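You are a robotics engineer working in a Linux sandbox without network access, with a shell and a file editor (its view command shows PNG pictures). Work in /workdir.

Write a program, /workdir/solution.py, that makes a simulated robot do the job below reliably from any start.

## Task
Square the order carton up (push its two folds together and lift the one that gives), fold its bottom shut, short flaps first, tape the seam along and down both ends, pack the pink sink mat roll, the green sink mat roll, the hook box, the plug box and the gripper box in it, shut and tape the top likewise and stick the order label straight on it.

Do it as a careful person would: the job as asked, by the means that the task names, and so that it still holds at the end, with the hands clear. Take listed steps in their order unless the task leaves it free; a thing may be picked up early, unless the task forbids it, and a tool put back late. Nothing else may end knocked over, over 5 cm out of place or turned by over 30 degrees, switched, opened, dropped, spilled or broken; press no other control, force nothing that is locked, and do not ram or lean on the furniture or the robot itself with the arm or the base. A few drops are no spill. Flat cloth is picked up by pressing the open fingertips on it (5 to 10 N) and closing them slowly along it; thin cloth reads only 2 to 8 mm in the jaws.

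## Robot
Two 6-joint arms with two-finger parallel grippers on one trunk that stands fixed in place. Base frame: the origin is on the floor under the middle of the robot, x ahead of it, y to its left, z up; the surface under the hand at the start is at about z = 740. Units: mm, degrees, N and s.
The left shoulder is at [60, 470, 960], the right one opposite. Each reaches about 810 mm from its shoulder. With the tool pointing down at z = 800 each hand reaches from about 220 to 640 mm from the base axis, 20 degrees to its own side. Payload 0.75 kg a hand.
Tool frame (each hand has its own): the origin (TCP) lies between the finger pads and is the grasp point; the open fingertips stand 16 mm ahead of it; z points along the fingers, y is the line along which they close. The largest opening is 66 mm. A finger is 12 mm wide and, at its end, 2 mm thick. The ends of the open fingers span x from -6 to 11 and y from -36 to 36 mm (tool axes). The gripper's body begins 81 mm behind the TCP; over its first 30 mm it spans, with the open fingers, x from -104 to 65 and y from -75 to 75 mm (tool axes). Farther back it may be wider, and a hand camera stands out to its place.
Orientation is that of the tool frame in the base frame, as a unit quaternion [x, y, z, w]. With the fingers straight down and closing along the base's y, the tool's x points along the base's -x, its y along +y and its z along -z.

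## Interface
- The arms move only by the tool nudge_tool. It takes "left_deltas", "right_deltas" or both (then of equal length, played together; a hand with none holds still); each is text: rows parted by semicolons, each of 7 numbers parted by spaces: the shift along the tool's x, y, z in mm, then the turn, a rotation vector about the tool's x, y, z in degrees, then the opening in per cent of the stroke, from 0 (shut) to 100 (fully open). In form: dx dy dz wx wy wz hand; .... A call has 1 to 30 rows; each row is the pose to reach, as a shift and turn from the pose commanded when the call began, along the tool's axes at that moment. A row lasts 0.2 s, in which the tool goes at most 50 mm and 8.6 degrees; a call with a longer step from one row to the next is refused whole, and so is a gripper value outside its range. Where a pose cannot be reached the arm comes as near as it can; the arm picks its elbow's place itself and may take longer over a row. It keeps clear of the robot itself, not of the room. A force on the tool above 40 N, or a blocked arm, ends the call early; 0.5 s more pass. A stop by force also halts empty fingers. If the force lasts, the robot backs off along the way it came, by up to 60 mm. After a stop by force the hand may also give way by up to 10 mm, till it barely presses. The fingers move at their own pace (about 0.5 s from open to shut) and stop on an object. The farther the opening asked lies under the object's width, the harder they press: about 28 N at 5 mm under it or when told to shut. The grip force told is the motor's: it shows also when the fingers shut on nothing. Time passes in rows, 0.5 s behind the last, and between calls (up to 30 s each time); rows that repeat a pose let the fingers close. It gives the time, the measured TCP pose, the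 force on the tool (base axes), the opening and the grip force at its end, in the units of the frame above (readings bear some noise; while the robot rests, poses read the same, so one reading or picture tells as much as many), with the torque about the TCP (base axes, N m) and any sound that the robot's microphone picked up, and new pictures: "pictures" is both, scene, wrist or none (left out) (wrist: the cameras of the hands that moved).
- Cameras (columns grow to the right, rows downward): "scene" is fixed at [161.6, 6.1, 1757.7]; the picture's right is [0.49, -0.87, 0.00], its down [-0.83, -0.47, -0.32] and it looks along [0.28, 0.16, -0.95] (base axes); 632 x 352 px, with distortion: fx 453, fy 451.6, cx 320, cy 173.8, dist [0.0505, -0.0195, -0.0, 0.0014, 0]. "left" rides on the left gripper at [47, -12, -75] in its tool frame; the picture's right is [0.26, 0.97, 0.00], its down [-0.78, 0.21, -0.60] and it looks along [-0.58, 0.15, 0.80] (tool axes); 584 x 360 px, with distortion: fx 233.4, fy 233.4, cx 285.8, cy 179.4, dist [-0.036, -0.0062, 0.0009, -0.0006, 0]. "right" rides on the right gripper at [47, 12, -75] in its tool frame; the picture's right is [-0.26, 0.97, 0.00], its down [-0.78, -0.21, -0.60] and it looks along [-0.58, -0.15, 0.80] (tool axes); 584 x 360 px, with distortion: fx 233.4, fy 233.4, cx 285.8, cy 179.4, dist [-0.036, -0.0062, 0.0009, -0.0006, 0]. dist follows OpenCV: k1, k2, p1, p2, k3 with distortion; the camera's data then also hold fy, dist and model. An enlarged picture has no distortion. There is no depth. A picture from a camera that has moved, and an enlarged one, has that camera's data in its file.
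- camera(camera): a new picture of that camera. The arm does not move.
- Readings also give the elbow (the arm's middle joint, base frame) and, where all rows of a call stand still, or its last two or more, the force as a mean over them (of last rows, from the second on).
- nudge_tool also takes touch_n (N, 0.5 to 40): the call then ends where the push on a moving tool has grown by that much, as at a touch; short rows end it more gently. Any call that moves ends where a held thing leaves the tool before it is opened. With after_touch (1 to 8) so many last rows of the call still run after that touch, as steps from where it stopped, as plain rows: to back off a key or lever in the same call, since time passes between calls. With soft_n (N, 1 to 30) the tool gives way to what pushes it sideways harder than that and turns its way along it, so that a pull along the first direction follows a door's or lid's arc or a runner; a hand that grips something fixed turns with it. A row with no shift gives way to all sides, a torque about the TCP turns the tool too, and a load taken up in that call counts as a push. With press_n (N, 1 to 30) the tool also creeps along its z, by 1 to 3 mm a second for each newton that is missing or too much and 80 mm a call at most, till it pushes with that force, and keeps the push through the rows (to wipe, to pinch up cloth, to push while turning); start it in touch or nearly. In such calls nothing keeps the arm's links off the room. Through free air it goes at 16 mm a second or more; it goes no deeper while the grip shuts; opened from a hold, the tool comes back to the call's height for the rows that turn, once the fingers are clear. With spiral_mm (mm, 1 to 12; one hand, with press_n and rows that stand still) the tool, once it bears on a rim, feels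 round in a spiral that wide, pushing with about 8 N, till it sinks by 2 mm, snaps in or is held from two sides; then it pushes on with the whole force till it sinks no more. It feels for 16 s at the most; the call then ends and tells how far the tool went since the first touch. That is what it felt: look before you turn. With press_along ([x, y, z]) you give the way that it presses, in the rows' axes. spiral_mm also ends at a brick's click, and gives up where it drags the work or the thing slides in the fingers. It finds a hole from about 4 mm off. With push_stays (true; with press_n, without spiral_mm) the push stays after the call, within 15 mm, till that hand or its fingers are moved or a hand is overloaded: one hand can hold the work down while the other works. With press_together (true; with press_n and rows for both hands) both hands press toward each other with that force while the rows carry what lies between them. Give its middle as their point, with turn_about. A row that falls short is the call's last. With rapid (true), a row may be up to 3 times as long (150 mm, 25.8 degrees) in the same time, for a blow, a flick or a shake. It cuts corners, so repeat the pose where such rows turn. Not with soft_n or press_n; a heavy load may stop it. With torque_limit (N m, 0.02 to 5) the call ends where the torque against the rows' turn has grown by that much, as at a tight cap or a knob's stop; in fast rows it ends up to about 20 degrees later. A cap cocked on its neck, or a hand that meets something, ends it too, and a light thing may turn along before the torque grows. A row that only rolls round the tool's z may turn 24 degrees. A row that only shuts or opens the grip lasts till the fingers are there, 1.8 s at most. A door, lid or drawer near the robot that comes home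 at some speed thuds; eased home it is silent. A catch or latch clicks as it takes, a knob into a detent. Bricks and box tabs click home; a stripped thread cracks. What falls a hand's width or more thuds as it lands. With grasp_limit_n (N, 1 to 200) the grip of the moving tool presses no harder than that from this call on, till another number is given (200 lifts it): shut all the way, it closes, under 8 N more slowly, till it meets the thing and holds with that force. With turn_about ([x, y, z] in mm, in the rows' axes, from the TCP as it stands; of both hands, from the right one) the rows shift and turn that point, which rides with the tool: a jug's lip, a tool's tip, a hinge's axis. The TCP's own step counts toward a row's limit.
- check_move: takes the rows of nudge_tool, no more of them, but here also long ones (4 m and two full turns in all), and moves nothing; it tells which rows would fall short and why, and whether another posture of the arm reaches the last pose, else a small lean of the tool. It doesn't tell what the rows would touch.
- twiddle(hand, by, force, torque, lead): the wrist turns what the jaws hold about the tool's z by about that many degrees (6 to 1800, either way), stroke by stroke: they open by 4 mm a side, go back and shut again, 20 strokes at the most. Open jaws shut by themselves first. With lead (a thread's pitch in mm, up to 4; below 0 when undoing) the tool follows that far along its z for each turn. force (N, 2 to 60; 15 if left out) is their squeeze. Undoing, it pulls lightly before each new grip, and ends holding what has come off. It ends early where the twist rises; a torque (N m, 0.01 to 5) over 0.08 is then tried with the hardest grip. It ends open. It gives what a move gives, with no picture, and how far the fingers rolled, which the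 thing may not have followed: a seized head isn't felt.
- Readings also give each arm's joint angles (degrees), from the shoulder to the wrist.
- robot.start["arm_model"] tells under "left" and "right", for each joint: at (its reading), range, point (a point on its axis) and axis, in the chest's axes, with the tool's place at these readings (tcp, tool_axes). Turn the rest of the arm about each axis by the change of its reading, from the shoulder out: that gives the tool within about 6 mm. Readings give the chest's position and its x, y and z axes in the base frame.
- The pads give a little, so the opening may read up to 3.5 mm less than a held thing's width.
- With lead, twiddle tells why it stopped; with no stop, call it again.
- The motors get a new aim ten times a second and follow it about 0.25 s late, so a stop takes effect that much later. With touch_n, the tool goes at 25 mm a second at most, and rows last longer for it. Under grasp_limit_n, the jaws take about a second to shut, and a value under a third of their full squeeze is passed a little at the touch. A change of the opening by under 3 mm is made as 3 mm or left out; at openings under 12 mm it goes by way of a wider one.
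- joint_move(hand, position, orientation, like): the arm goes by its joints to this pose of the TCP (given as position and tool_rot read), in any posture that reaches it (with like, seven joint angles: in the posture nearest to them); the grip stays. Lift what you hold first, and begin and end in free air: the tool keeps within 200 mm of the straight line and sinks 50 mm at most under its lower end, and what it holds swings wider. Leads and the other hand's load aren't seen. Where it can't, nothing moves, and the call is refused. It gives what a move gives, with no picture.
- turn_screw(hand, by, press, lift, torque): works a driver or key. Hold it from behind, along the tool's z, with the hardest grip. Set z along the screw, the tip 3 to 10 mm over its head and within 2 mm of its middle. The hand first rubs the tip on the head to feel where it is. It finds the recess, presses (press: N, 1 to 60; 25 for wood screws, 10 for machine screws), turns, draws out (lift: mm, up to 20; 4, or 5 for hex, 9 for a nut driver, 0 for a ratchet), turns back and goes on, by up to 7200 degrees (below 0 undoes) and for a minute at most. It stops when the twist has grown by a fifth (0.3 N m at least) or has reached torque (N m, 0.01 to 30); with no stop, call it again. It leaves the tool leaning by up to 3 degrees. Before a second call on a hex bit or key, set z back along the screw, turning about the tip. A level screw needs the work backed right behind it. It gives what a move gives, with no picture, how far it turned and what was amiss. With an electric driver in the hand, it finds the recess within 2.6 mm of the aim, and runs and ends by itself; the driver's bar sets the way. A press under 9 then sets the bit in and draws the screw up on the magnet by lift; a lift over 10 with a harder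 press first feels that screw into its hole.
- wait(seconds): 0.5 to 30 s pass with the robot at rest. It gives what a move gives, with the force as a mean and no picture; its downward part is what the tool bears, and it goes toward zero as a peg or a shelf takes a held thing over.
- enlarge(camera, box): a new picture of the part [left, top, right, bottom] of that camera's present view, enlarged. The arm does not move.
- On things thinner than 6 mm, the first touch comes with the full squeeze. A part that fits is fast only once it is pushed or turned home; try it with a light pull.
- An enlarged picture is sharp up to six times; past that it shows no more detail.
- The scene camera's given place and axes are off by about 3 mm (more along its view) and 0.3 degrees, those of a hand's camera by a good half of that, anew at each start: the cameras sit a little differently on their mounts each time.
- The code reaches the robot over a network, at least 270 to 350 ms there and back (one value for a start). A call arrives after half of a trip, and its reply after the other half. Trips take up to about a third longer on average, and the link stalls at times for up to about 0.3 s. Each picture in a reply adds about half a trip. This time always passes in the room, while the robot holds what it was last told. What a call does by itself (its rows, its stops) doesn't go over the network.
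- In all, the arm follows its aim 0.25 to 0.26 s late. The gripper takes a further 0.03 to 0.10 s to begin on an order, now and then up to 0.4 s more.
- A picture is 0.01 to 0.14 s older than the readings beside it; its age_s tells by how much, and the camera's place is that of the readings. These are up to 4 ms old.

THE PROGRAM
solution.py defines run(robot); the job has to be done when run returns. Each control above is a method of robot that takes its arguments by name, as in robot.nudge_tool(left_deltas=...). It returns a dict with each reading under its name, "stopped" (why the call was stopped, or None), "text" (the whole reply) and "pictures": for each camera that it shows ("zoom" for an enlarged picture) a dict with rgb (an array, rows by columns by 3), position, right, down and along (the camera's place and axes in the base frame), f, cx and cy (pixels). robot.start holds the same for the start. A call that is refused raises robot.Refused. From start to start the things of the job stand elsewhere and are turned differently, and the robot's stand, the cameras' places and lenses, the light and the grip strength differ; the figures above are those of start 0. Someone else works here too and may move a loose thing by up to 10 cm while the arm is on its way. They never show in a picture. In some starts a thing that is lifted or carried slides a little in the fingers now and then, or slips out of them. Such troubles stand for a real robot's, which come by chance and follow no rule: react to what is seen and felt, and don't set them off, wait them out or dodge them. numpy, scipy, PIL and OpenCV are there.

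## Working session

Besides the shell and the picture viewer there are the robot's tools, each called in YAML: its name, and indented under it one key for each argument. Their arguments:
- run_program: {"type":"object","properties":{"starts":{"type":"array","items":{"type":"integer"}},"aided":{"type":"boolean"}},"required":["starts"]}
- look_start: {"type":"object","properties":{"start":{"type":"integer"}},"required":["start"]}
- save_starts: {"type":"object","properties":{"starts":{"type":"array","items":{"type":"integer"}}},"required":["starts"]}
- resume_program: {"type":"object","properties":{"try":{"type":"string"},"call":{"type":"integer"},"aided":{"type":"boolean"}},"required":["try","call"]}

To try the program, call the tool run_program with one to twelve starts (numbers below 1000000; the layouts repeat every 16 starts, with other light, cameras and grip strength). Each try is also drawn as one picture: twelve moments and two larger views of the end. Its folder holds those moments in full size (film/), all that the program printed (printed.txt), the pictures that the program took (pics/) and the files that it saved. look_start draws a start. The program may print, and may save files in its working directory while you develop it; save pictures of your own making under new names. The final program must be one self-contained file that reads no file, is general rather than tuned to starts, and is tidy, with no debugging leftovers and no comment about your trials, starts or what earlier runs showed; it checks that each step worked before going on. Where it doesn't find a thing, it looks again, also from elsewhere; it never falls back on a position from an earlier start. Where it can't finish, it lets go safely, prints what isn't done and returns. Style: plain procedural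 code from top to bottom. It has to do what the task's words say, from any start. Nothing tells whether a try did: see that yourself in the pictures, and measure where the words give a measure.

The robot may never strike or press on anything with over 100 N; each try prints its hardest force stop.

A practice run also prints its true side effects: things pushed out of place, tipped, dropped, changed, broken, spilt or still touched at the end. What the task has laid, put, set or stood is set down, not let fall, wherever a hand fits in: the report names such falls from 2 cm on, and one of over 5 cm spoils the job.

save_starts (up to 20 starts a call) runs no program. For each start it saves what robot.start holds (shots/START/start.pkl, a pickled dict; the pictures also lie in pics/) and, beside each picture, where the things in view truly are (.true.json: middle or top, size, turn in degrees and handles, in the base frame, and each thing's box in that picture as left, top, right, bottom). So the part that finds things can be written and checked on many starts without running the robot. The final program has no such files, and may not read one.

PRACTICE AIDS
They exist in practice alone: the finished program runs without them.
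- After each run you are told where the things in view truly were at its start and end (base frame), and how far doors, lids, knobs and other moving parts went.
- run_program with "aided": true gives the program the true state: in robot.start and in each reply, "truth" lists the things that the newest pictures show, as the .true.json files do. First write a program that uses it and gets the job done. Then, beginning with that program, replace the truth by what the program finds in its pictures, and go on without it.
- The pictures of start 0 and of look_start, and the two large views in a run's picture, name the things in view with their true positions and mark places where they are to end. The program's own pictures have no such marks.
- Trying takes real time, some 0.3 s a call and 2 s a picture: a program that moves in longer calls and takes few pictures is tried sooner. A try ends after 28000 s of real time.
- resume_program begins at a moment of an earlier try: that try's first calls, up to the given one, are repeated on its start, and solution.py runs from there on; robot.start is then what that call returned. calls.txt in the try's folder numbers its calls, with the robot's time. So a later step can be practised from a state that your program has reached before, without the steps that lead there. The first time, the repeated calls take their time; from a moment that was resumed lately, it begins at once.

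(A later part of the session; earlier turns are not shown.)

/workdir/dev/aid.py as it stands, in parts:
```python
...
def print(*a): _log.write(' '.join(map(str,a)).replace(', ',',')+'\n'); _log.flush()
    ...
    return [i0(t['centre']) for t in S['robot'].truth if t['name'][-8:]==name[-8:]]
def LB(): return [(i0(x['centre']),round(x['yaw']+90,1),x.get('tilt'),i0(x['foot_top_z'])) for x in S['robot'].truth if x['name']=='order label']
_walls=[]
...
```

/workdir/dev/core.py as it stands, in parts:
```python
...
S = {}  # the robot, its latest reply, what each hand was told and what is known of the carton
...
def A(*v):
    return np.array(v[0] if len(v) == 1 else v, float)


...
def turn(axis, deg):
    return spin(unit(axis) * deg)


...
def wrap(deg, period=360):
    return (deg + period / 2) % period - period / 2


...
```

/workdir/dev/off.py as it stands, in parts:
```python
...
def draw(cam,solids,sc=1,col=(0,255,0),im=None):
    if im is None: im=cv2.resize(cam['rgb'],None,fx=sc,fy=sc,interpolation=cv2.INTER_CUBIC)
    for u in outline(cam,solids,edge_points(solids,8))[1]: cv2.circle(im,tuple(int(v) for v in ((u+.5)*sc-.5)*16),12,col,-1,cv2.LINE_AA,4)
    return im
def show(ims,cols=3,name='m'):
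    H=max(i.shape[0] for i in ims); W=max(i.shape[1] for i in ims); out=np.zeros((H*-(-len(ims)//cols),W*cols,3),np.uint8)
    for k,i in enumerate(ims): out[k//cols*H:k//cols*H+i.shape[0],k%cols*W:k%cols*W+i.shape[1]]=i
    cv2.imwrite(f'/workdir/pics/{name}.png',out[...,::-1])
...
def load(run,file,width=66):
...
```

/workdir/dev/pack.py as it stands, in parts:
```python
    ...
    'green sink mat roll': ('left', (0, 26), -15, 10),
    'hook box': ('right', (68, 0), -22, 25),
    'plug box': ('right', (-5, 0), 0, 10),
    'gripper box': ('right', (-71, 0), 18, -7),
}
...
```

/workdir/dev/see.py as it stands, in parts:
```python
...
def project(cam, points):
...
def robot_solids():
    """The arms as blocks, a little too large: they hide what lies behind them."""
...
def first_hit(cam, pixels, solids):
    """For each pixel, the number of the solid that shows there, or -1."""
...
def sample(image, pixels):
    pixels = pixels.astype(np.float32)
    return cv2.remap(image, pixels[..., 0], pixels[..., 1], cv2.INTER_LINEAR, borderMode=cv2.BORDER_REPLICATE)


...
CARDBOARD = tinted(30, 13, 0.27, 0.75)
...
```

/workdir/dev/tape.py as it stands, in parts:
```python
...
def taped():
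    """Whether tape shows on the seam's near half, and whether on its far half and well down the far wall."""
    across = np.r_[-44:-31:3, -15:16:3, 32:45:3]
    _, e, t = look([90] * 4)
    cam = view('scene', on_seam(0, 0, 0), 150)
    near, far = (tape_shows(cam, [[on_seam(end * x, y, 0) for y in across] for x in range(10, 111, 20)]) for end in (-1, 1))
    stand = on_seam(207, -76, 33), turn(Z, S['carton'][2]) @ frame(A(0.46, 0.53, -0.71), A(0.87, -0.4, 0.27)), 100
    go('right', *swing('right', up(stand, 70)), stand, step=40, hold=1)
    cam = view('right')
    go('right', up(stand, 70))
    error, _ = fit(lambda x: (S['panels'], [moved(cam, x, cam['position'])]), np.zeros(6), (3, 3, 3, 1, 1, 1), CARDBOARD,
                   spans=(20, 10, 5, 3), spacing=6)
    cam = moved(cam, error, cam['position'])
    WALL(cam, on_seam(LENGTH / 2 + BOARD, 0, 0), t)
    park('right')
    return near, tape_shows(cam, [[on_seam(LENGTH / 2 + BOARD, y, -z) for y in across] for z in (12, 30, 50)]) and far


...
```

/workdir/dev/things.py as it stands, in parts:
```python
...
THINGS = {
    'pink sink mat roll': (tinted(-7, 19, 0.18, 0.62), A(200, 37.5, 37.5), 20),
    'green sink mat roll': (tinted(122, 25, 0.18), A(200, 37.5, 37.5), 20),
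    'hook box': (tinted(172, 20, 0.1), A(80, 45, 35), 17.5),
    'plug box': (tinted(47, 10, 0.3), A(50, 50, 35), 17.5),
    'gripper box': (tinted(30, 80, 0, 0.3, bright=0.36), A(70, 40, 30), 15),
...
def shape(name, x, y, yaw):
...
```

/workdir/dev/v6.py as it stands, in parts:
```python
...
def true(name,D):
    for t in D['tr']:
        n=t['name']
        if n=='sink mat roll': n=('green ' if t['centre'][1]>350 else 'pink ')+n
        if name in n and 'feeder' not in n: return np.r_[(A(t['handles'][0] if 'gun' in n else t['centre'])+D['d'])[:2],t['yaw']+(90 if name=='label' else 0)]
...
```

View /tmp/a.png

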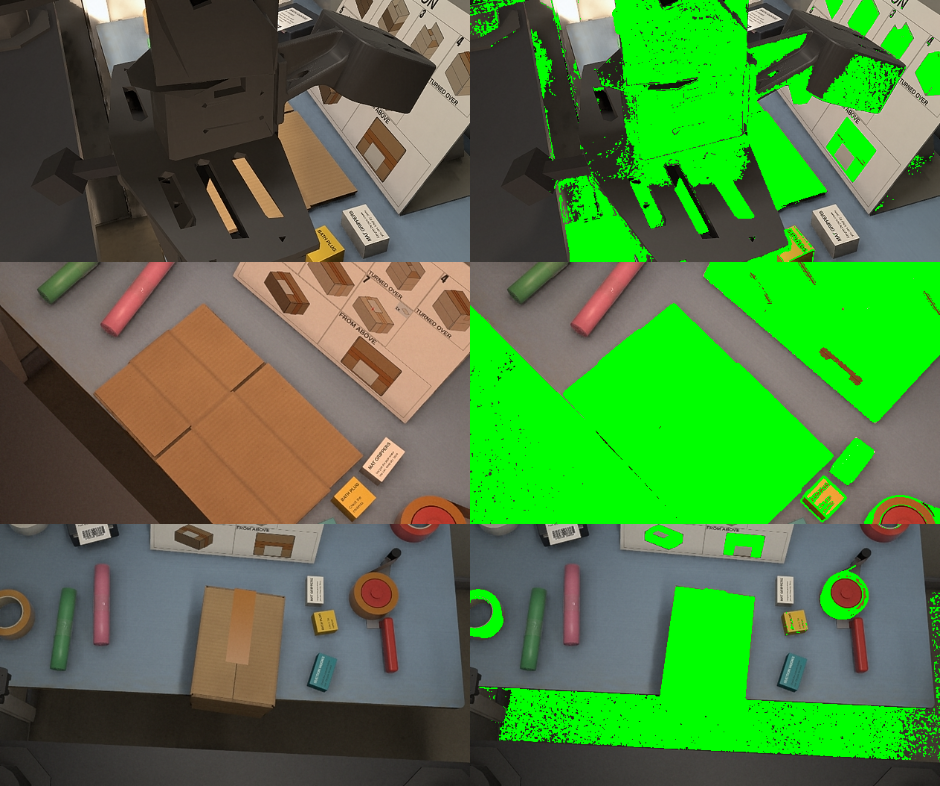

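save_starts:
  starts: [16,17,18,19,20,21,22,23,24,25,26,27,28,29,30,31,32,33,34,35]

```text
shots/16: start.pkl, pics/000_scene.true.json, pics/000_right.true.json, pics/000_left.true.json
shots/17: start.pkl, pics/000_scene.true.json, pics/000_right.true.json, pics/000_left.true.json
shots/18: start.pkl, pics/000_scene.true.json, pics/000_right.true.json, pics/000_left.true.json
shots/19: start.pkl, pics/000_scene.true.json, pics/000_right.true.json, pics/000_left.true.json
shots/20: start.pkl, pics/000_scene.true.json, pics/000_right.true.json, pics/000_left.true.json
shots/21: start.pkl, pics/000_scene.true.json, pics/000_right.true.json, pics/000_left.true.json
shots/22: start.pkl, pics/000_scene.true.json, pics/000_right.true.json, pics/000_left.true.json
shots/23: start.pkl, pics/000_scene.true.json, pics/000_right.true.json, pics/000_left.true.json
shots/24: start.pkl, pics/000_scene.true.json, pics/000_right.true.json, pics/000_left.true.json
shots/25: start.pkl, pics/000_scene.true.json, pics/000_right.true.json, pics/000_left.true.json
shots/26: start.pkl, pics/000_scene.true.json, pics/000_right.true.json, pics/000_left.true.json
shots/27: start.pkl, pics/000_scene.true.json, pics/000_right.true.json, pics/000_left.true.json
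shots/28: start.pkl, pics/000_scene.true.json, pics/000_right.true.json, pics/000_left.true.json
shots/29: start.pkl, pics/000_scene.true.json, pics/000_right.true.json, pics/000_left.true.json
shots/30: start.pkl, pics/000_scene.true.json, pics/000_right.true.json, pics/000_left.true.json
shots/31: start.pkl, pics/000_scene.true.json, pics/000_right.true.json, pics/000_left.true.json
shots/32: start.pkl, pics/000_scene.true.json, pics/000_right.true.json, pics/000_left.true.json
shots/33: start.pkl, pics/000_scene.true.json, pics/000_right.true.json, pics/000_left.true.json
shots/34: start.pkl, pics/000_scene.true.json, pics/000_right.true.json, pics/000_left.true.json
shots/35: start.pkl, pics/000_scene.true.json, pics/000_right.true.json, pics/000_left.true.json
```

save_starts:
  starts: [36,37,38,39,40,41,42,43,44,45,46,47,48,49,50,51,52,53,54,55]

```text
shots/36: start.pkl, pics/000_scene.true.json, pics/000_right.true.json, pics/000_left.true.json
shots/37: start.pkl, pics/000_scene.true.json, pics/000_right.true.json, pics/000_left.true.json
shots/38: start.pkl, pics/000_scene.true.json, pics/000_right.true.json, pics/000_left.true.json
shots/39: start.pkl, pics/000_scene.true.json, pics/000_right.true.json, pics/000_left.true.json
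shots/40: start.pkl, pics/000_scene.true.json, pics/000_right.true.json, pics/000_left.true.json
shots/41: start.pkl, pics/000_scene.true.json, pics/000_right.true.json, pics/000_left.true.json
shots/42: start.pkl, pics/000_scene.true.json, pics/000_right.true.json, pics/000_left.true.json
shots/43: start.pkl, pics/000_scene.true.json, pics/000_right.true.json, pics/000_left.true.json
shots/44: start.pkl, pics/000_scene.true.json, pics/000_right.true.json, pics/000_left.true.json
shots/45: start.pkl, pics/000_scene.true.json, pics/000_right.true.json, pics/000_left.true.json
shots/46: start.pkl, pics/000_scene.true.json, pics/000_right.true.json, pics/000_left.true.json
shots/47: start.pkl, pics/000_scene.true.json, pics/000_right.true.json, pics/000_left.true.json
shots/48: start.pkl, pics/000_scene.true.json, pics/000_right.true.json, pics/000_left.true.json
shots/49: start.pkl, pics/000_scene.true.json, pics/000_right.true.json, pics/000_left.true.json
shots/50: start.pkl, pics/000_scene.true.json, pics/000_right.true.json, pics/000_left.true.json
shots/51: start.pkl, pics/000_scene.true.json, pics/000_right.true.json, pics/000_left.true.json
shots/52: start.pkl, pics/000_scene.true.json, pics/000_right.true.json, pics/000_left.true.json
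shots/53: start.pkl, pics/000_scene.true.json, pics/000_right.true.json, pics/000_left.true.json
shots/54: start.pkl, pics/000_scene.true.json, pics/000_right.true.json, pics/000_left.true.json
shots/55: start.pkl, pics/000_scene.true.json, pics/000_right.true.json, pics/000_left.true.json
```

```bash
cd /workdir
python3 - <<'P'
import pickle,numpy as np,cv2,os
ims=[]
for s in range(56):
    d=pickle.load(open(f'shots/{s}/start.pkl','rb')); c=d['pictures']['scene']
    print(s,np.round(c['position']).astype(int).tolist(),round(c['f']),c['rgb'].shape[1],end=' | ' if s%4<3 else '\n')
    if s>=16: ims.append(cv2.putText(cv2.resize(c['rgb'],(256,144),interpolation=cv2.INTER_AREA).copy(),str(s),(3,16),0,.6,(255,255,0),2))
cv2.imwrite('/tmp/a.png',np.vstack([np.hstack(ims[k:k+5]) for k in range(0,40,5)])[...,::-1])
P
```

```text
0 [162, 6, 1758] 453 632 | 1 [205, 89, 1774] 393 632 | 2 [222, -86, 1745] 412 632 | 3 [220, 46, 1765] 437 632
4 [106, -263, 2032] 474 632 | 5 [18, 82, 2111] 474 632 | 6 [66, 63, 2082] 474 632 | 7 [134, 230, 1753] 330 632
8 [34, 28, 2065] 474 632 | 9 [236, 72, 1764] 419 632 | 10 [70, -50, 2100] 474 632 | 11 [230, -167, 1765] 375 632
12 [230, -60, 1752] 378 632 | 13 [241, -188, 1723] 381 632 | 14 [219, 24, 1758] 435 632 | 15 [85, 73, 2087] 474 632
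16 [215, -670, 1356] 348 632 | 17 [25, -240, 2041] 474 632 | 18 [-2, -17, 2056] 474 632 | 19 [84, 42, 2091] 474 632
20 [241, -47, 1748] 413 632 | 21 [129, -130, 1760] 426 632 | 22 [132, 17, 1733] 470 632 | 23 [173, 104, 1776] 474 632
24 [133, 289, 1708] 456 632 | 25 [36, -125, 2055] 474 632 | 26 [165, 6, 1767] 458 632 | 27 [96, 82, 2123] 474 632
28 [-10, 66, 2056] 474 632 | 29 [-18, 28, 2052] 474 632 | 30 [201, 325, 1718] 395 632 | 31 [49, -142, 2056] 474 632
32 [-203, -834, 2125] 474 632 | 33 [216, 8, 1773] 374 632 | 34 [217, -13, 1755] 401 632 | 35 [241, -68, 1759] 373 632
36 [182, 223, 1736] 427 632 | 37 [33, -161, 2098] 474 632 | 38 [90, 11, 2087] 474 632 | 39 [41, 492, 1623] 455 632
40 [212, -38, 1743] 416 632 | 41 [225, -218, 1709] 382 632 | 42 [-261, -1505, 2183] 474 632 | 43 [247, 121, 1801] 445 632
44 [-20, 67, 2052] 474 632 | 45 [240, -129, 1740] 354 632 | 46 [145, -104, 1720] 460 632 | 47 [218, 159, 1756] 377 632
48 [139, 169, 1746] 414 632 | 49 [220, -60, 1765] 369 632 | 50 [-525, -981, 1700] 474 632 | 51 [-440, -1588, 1927] 474 632
52 [204, 147, 1751] 434 632 | 53 [157, -547, 1551] 362 632 | 54 [35, -87, 2060] 474 632 | 55 [167, -17, 1767] 460 632
```

View /tmp/a.png

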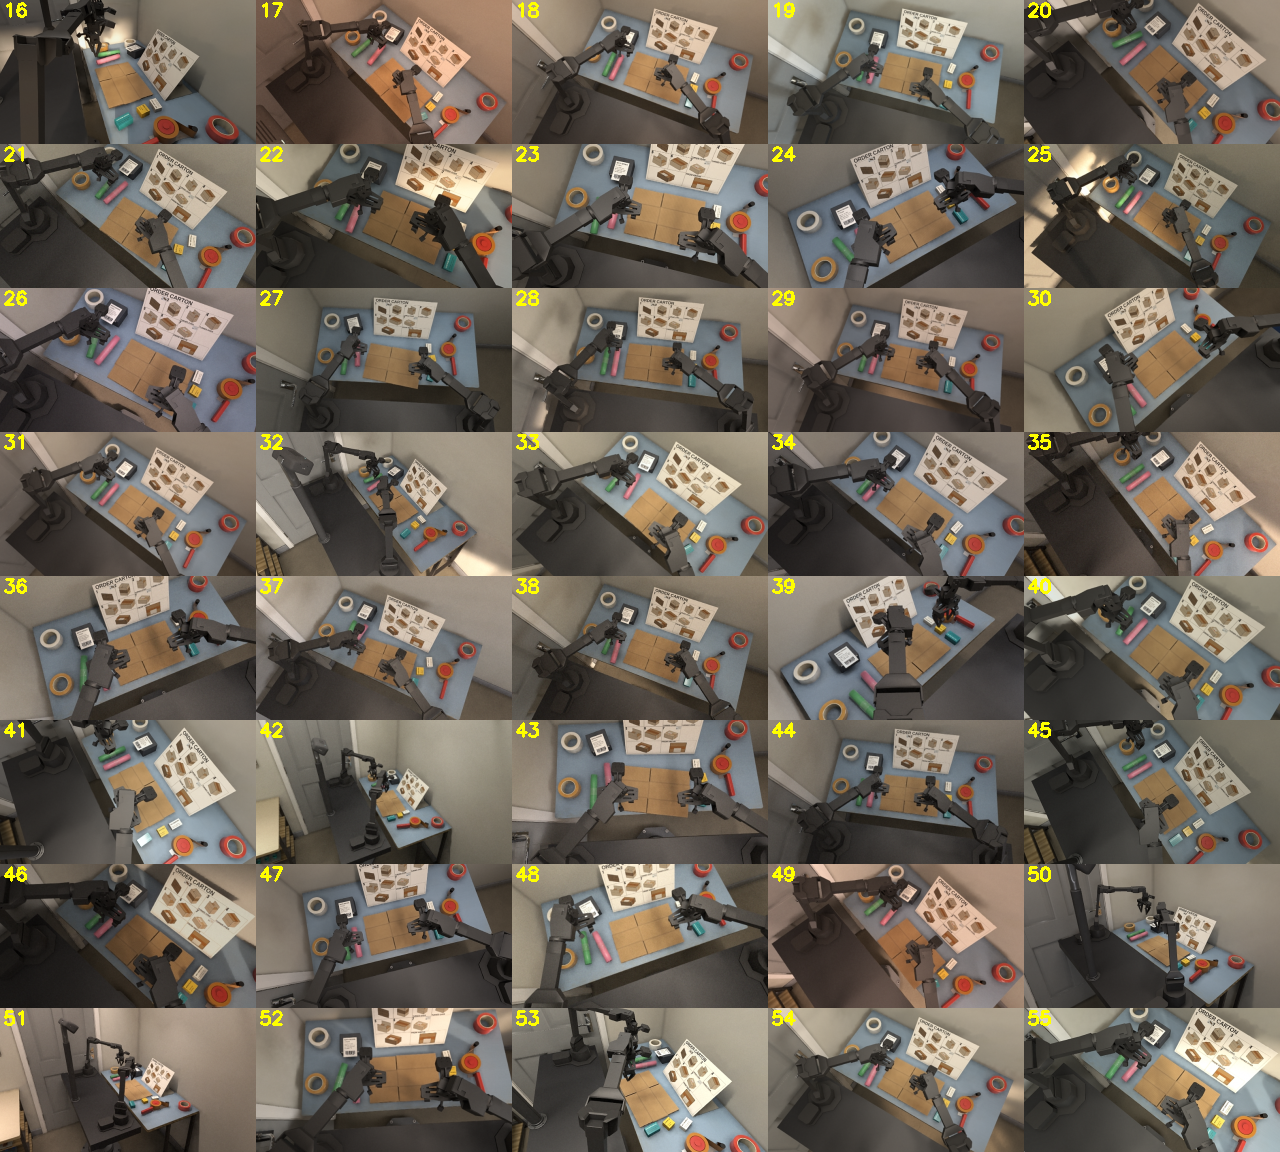

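```bash
cd /workdir
for s in 18 25 22; do grep 'recognise' runs/087_start$s/log.txt | tail -6 | cut -c11-70 | tr '\n' ';'; echo; done
python3 - <<'P'
exec(open('/workdir/dev/off.py').read())
ims=[]
for s in (18,25,22):
    seen=pickle.load(open(f'/workdir/runs/087_start{s}/seen.pkl','rb'))
    for name,cam,guess,turns,gains,tr in [x for x in seen if x[1]['name']!='scene'][-1:]:
        rgb=cv2.imdecode(cam['rgb'],1); cam={**cam,'rgb':np.clip(rgb*gains,0,255).astype(np.uint8)}
        o=cam['rgb'].copy(); o[THINGS[name][0](cam['rgb'])]=(255,0,255)
        ims+=[draw(cam,shape(name,*guess)),o]; print(gains)
show([cv2.resize(i,(467,288)) for i in ims],2)
P
```

```text
green sink mat roll left [400.9,388.0,0.6] 73.0 122.0 ;green sink mat roll scene [411.8,387.8,-0.0] 145.0 156.0 ;green sink mat roll left [402.8,388.3,0.4] 78.0 146.0 ;green sink mat roll scene [411.8,387.8,-0.0] 143.0 156.0 ;green sink mat roll left [401.4,387.5,1.1] 53.0 102.0 ;green sink mat roll scene [411.8,387.9,-0.0] 147.0 156.0 ;
green sink mat roll left [402.1,387.6,-0.4] 90.0 156.0 ;green sink mat roll left [478.2,387.2,-0.4] 48.0 176.0 ;green sink mat roll scene [405.1,387.7,-0.2] 138.0 156.0 ;green sink mat roll left [401.7,387.6,0.0] 93.0 156.0 ;green sink mat roll left [474.3,387.9,0.1] 80.0 208.0 ;green sink mat roll scene [405.0,387.7,-0.2] 137.0 156.0 ;
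plug box right [439.0,-230.2,-0.1] 0.0 34.0 ;plug box scene [438.6,-230.2,-0.1] 28.0 42.0 ;plug box right [438.6,-230.2,-0.1] 0.0 41.0 ;plug box scene [438.8,-230.2,0.1] 30.0 42.0 ;plug box right [438.8,-230.2,0.1] 0.0 35.0 ;plug box scene [438.8,-230.2,0.4] 29.0 42.0 ;
[1.45 1.45 1.29]
[1.85 1.76 1.7 ]
[1.62 1.5  1.43]
```

View /workdir/pics/m.png

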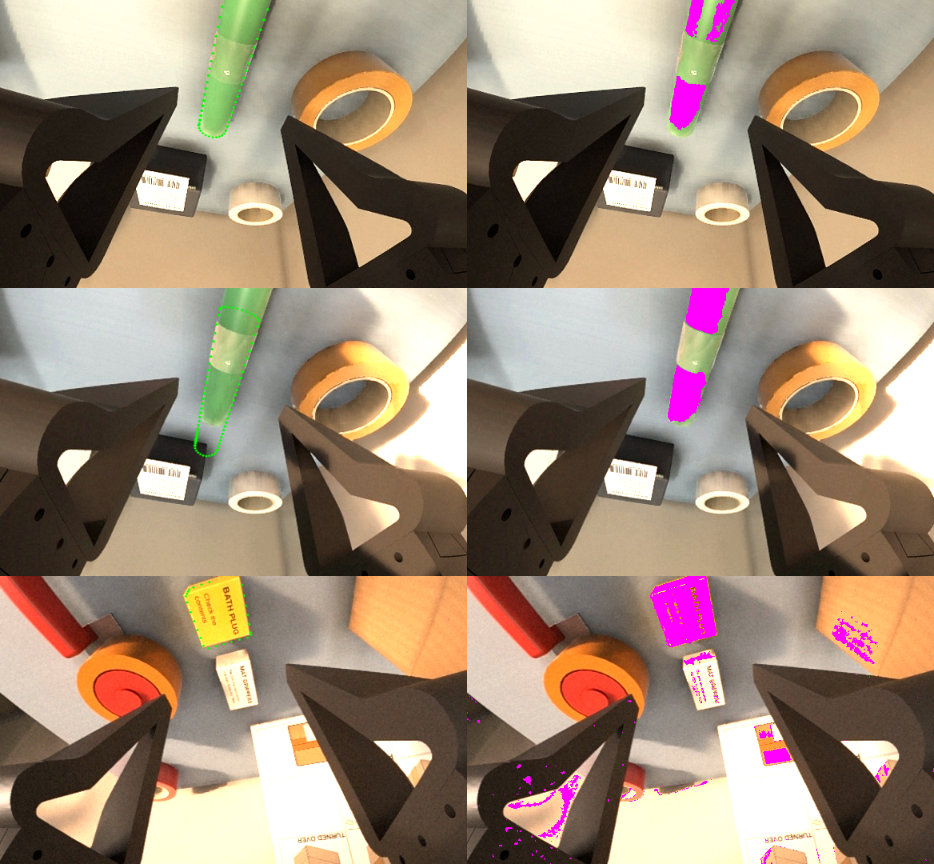

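```bash
cd /workdir; python3 -c "
import json; d=json.load(open('shots/17/pics/000_scene.true.json')); d=d if isinstance(d,list) else d['things']; print(str(d[1])[:400])"; cat > /tmp/col.py <<'P'
exec(open('/workdir/dev/off.py').read())
def table_colour(cam):
    x,y=np.meshgrid(np.arange(320,630,8),np.arange(-560,561,8)); P=np.column_stack([x.ravel(),y.ravel(),np.full(x.size,740)])
    px=project(cam,P); ok=((px>0)&(px<A(cam['rgb'].shape[1::-1])-1)).all(1)&((P-cam['position'])@cam['along']>50)
    px=px[ok]; px=px[first_hit(cam,px,cam['hiding'])<0]
    if len(px)<100: return None,0
    c=sample(cam['rgb'].astype(np.float32),px[None])[0]+1
    b=np.log(c[:,2]/c[:,0]); k=np.abs(b-np.percentile(b,80))<0.08
    return np.median(c[k],0),k.mean()
rows={}; tabs=[]
for s in range(56):
    d=pickle.load(open(f'/workdir/shots/{s}/start.pkl','rb')); S['reply']=d
    for n,c in d['pictures'].items():
        cam={**c,'name':n,'hiding':robot_solids(),**{k:A(c[k]) for k in ('position','right','down','along')}}
        t,share=table_colour(cam)
        if t is None: continue
        tabs.append((s,n,*t,share))
        tr=json.load(open(f'/workdir/shots/{s}/pics/000_{n}.true.json')); tr=tr if isinstance(tr,list) else tr['things']
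        for o in tr:
            nm=o['name']
            if nm=='sink mat roll': nm='pink' if o['centre'][1]<355 else 'green'
            if nm not in('pink','green','hook box','plug box','gripper box','order label','order carton back wall','order carton left wall'): continue
            l,tp,r,bt=o['box']; u=A((l+r)/2,(tp+bt)/2)
            if min(l,tp)<2 or r>c['rgb'].shape[1]-2 or bt>c['rgb'].shape[0]-2: continue
            if nm in('pink','green'):
                e=turn(Z,o['yaw'])@X; pts=project(cam,A([A(o['centre'])+k*e for k in (0,-70,-55,55,70)])); pts=pts[1:]-pts[0]+u
            else:
                w=min(r-l,bt-tp)*.18; pts=u+w*A([[a,b] for a in(-1,-.5,0,.5,1) for b in (-1,-.5,0,.5,1)])
            pts=pts[first_hit(cam,pts,cam['hiding'])<0]
            if len(pts)<3: continue
            col=sample(c['rgb'].astype(np.float32),pts[None])[0]; col=col[np.argsort(col.sum(1))[int(len(col)*.65)]]
            hsv=cv2.cvtColor((col/t*A(100,120,145)/255).astype(np.float32)[None,None],cv2.COLOR_RGB2HSV)[0,0]
            rows.setdefault(nm.replace('back ','').replace('left ',''),[]).append((wrap(hsv[0]-90)+90,*hsv[1:],s))
for nm,v in rows.items():
    v=A(v); print(nm,len(v),*[f'{k}{np.percentile(v[:,i],[0,3,50,97,100]).round(d_).tolist()}' for i,(k,d_) in enumerate((('h',0),('s',2),('v',2)))])
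for n in ('scene','left','right'):
    t=A([x[2:] for x in tabs if x[1]==n]); print(n,len(t),'med',np.median(t,0).round(2),'G',np.percentile(t[:,1],[0,5,95,100]).round(),'B/R',np.percentile(t[:,2]/t[:,0],[0,5,50,95,100]).round(2),'share',np.percentile(t[:,3],[0,5]).round(2))
P
python3 /tmp/col.py
```

```text
{'name': 'sink mat roll', 'centre': [464.0, 300.0, 760.0], 'size': [200.0, 40.0, 40.0], 'yaw': -169.0, 'tilt': 0, 'foot_top_z': [740.0, 780.0], 'box': [273, 109, 321, 161]}Traceback (most recent call last):
  File "/tmp/col.py", line 23, in <module>
    l,tp,r,bt=o['box']; u=A((l+r)/2,(tp+bt)/2)
              ~^^^^^^^
KeyError: 'box'
```

```bash
cd /workdir; cat dev/parts; wc -l dev/*.py | tail -80; cat c.sh
```

```text
core see carton calib things open_up close tape pack label main
   321 dev/core.py
    36 dev/design.py
   107 dev/dry.py
    17 dev/e1.py
    24 dev/e10.py
    17 dev/e11.py
    15 dev/e12.py
    15 dev/e13.py
    17 dev/e14.py
    14 dev/e15.py
    23 dev/e16.py
    17 dev/e17.py
    22 dev/e18.py
    22 dev/e19.py
    26 dev/e2.py
     3 dev/e20.py
    16 dev/e21.py
     3 dev/e22.py
    12 dev/e23.py
    16 dev/e24.py
    11 dev/e25.py
     9 dev/e26.py
    17 dev/e27.py
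     9 dev/e28.py
     7 dev/e29.py
    10 dev/e3.py
    24 dev/e30.py
     7 dev/e31.py
     3 dev/e32.py
    35 dev/e33.py
     3 dev/e34.py
     3 dev/e35.py
     6 dev/e36.py
     3 dev/e37.py
    24 dev/e38.py
     3 dev/e39.py
    30 dev/e4.py
     3 dev/e40.py
    16 dev/e41.py
    15 dev/e42.py
     3 dev/e43.py
     5 dev/e44.py
     5 dev/e45.py
    23 dev/e5.py
    21 dev/e6.py
    34 dev/e7.py
    19 dev/e8.py
    18 dev/e9.py
    20 dev/f1.py
    34 dev/fit1.py
    43 dev/fit2.py
    20 dev/fit3.py
    10 dev/flap.py
     3 dev/full.py
    27 dev/gun.py
    16 dev/kin.py
    99 dev/label.py
   202 dev/lib.py
    37 dev/main.py
    57 dev/model.py
    32 dev/off.py
   207 dev/open_up.py
    25 dev/ortho.py
   150 dev/pack.py
    20 dev/pnp.py
   196 dev/see.py
    52 dev/shut.py
   320 dev/tape.py
   269 dev/tape_near.py
   199 dev/tape_old.py
    96 dev/things.py
     7 dev/v1.py
    11 dev/v2.py
     6 dev/v3.py
    13 dev/v4.py
    23 dev/v5.py
    21 dev/v6.py
    11 dev/v7.py
    15 dev/walls.py
  3854 total
#!/bin/bash
cd /workdir; cat $(for f in $(cat dev/parts) aid $1; do echo dev/$f.py; done) > solution.py
if [ -n "$2" ]; then python3 - $2 $3 >> solution.py <<'P'
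import sys,glob,pickle,base64,zlib
D=glob.glob(f'runs/{sys.argv[1]}*')[0]
f=glob.glob(f'{D}/**/ck_{sys.argv[2]}.pkl',recursive=True)[0]
b=open(f,'rb').read(); t=pickle.loads(b)['time']
c=min((abs(float(l.split()[1])-t),int(l.split()[0])) for l in open(D+'/calls.txt') if 'wait' in l)
print('CK=%r'%base64.b64encode(zlib.compress(b)).decode())
print(D,'call',c[1],file=sys.stderr)
P
fi
```

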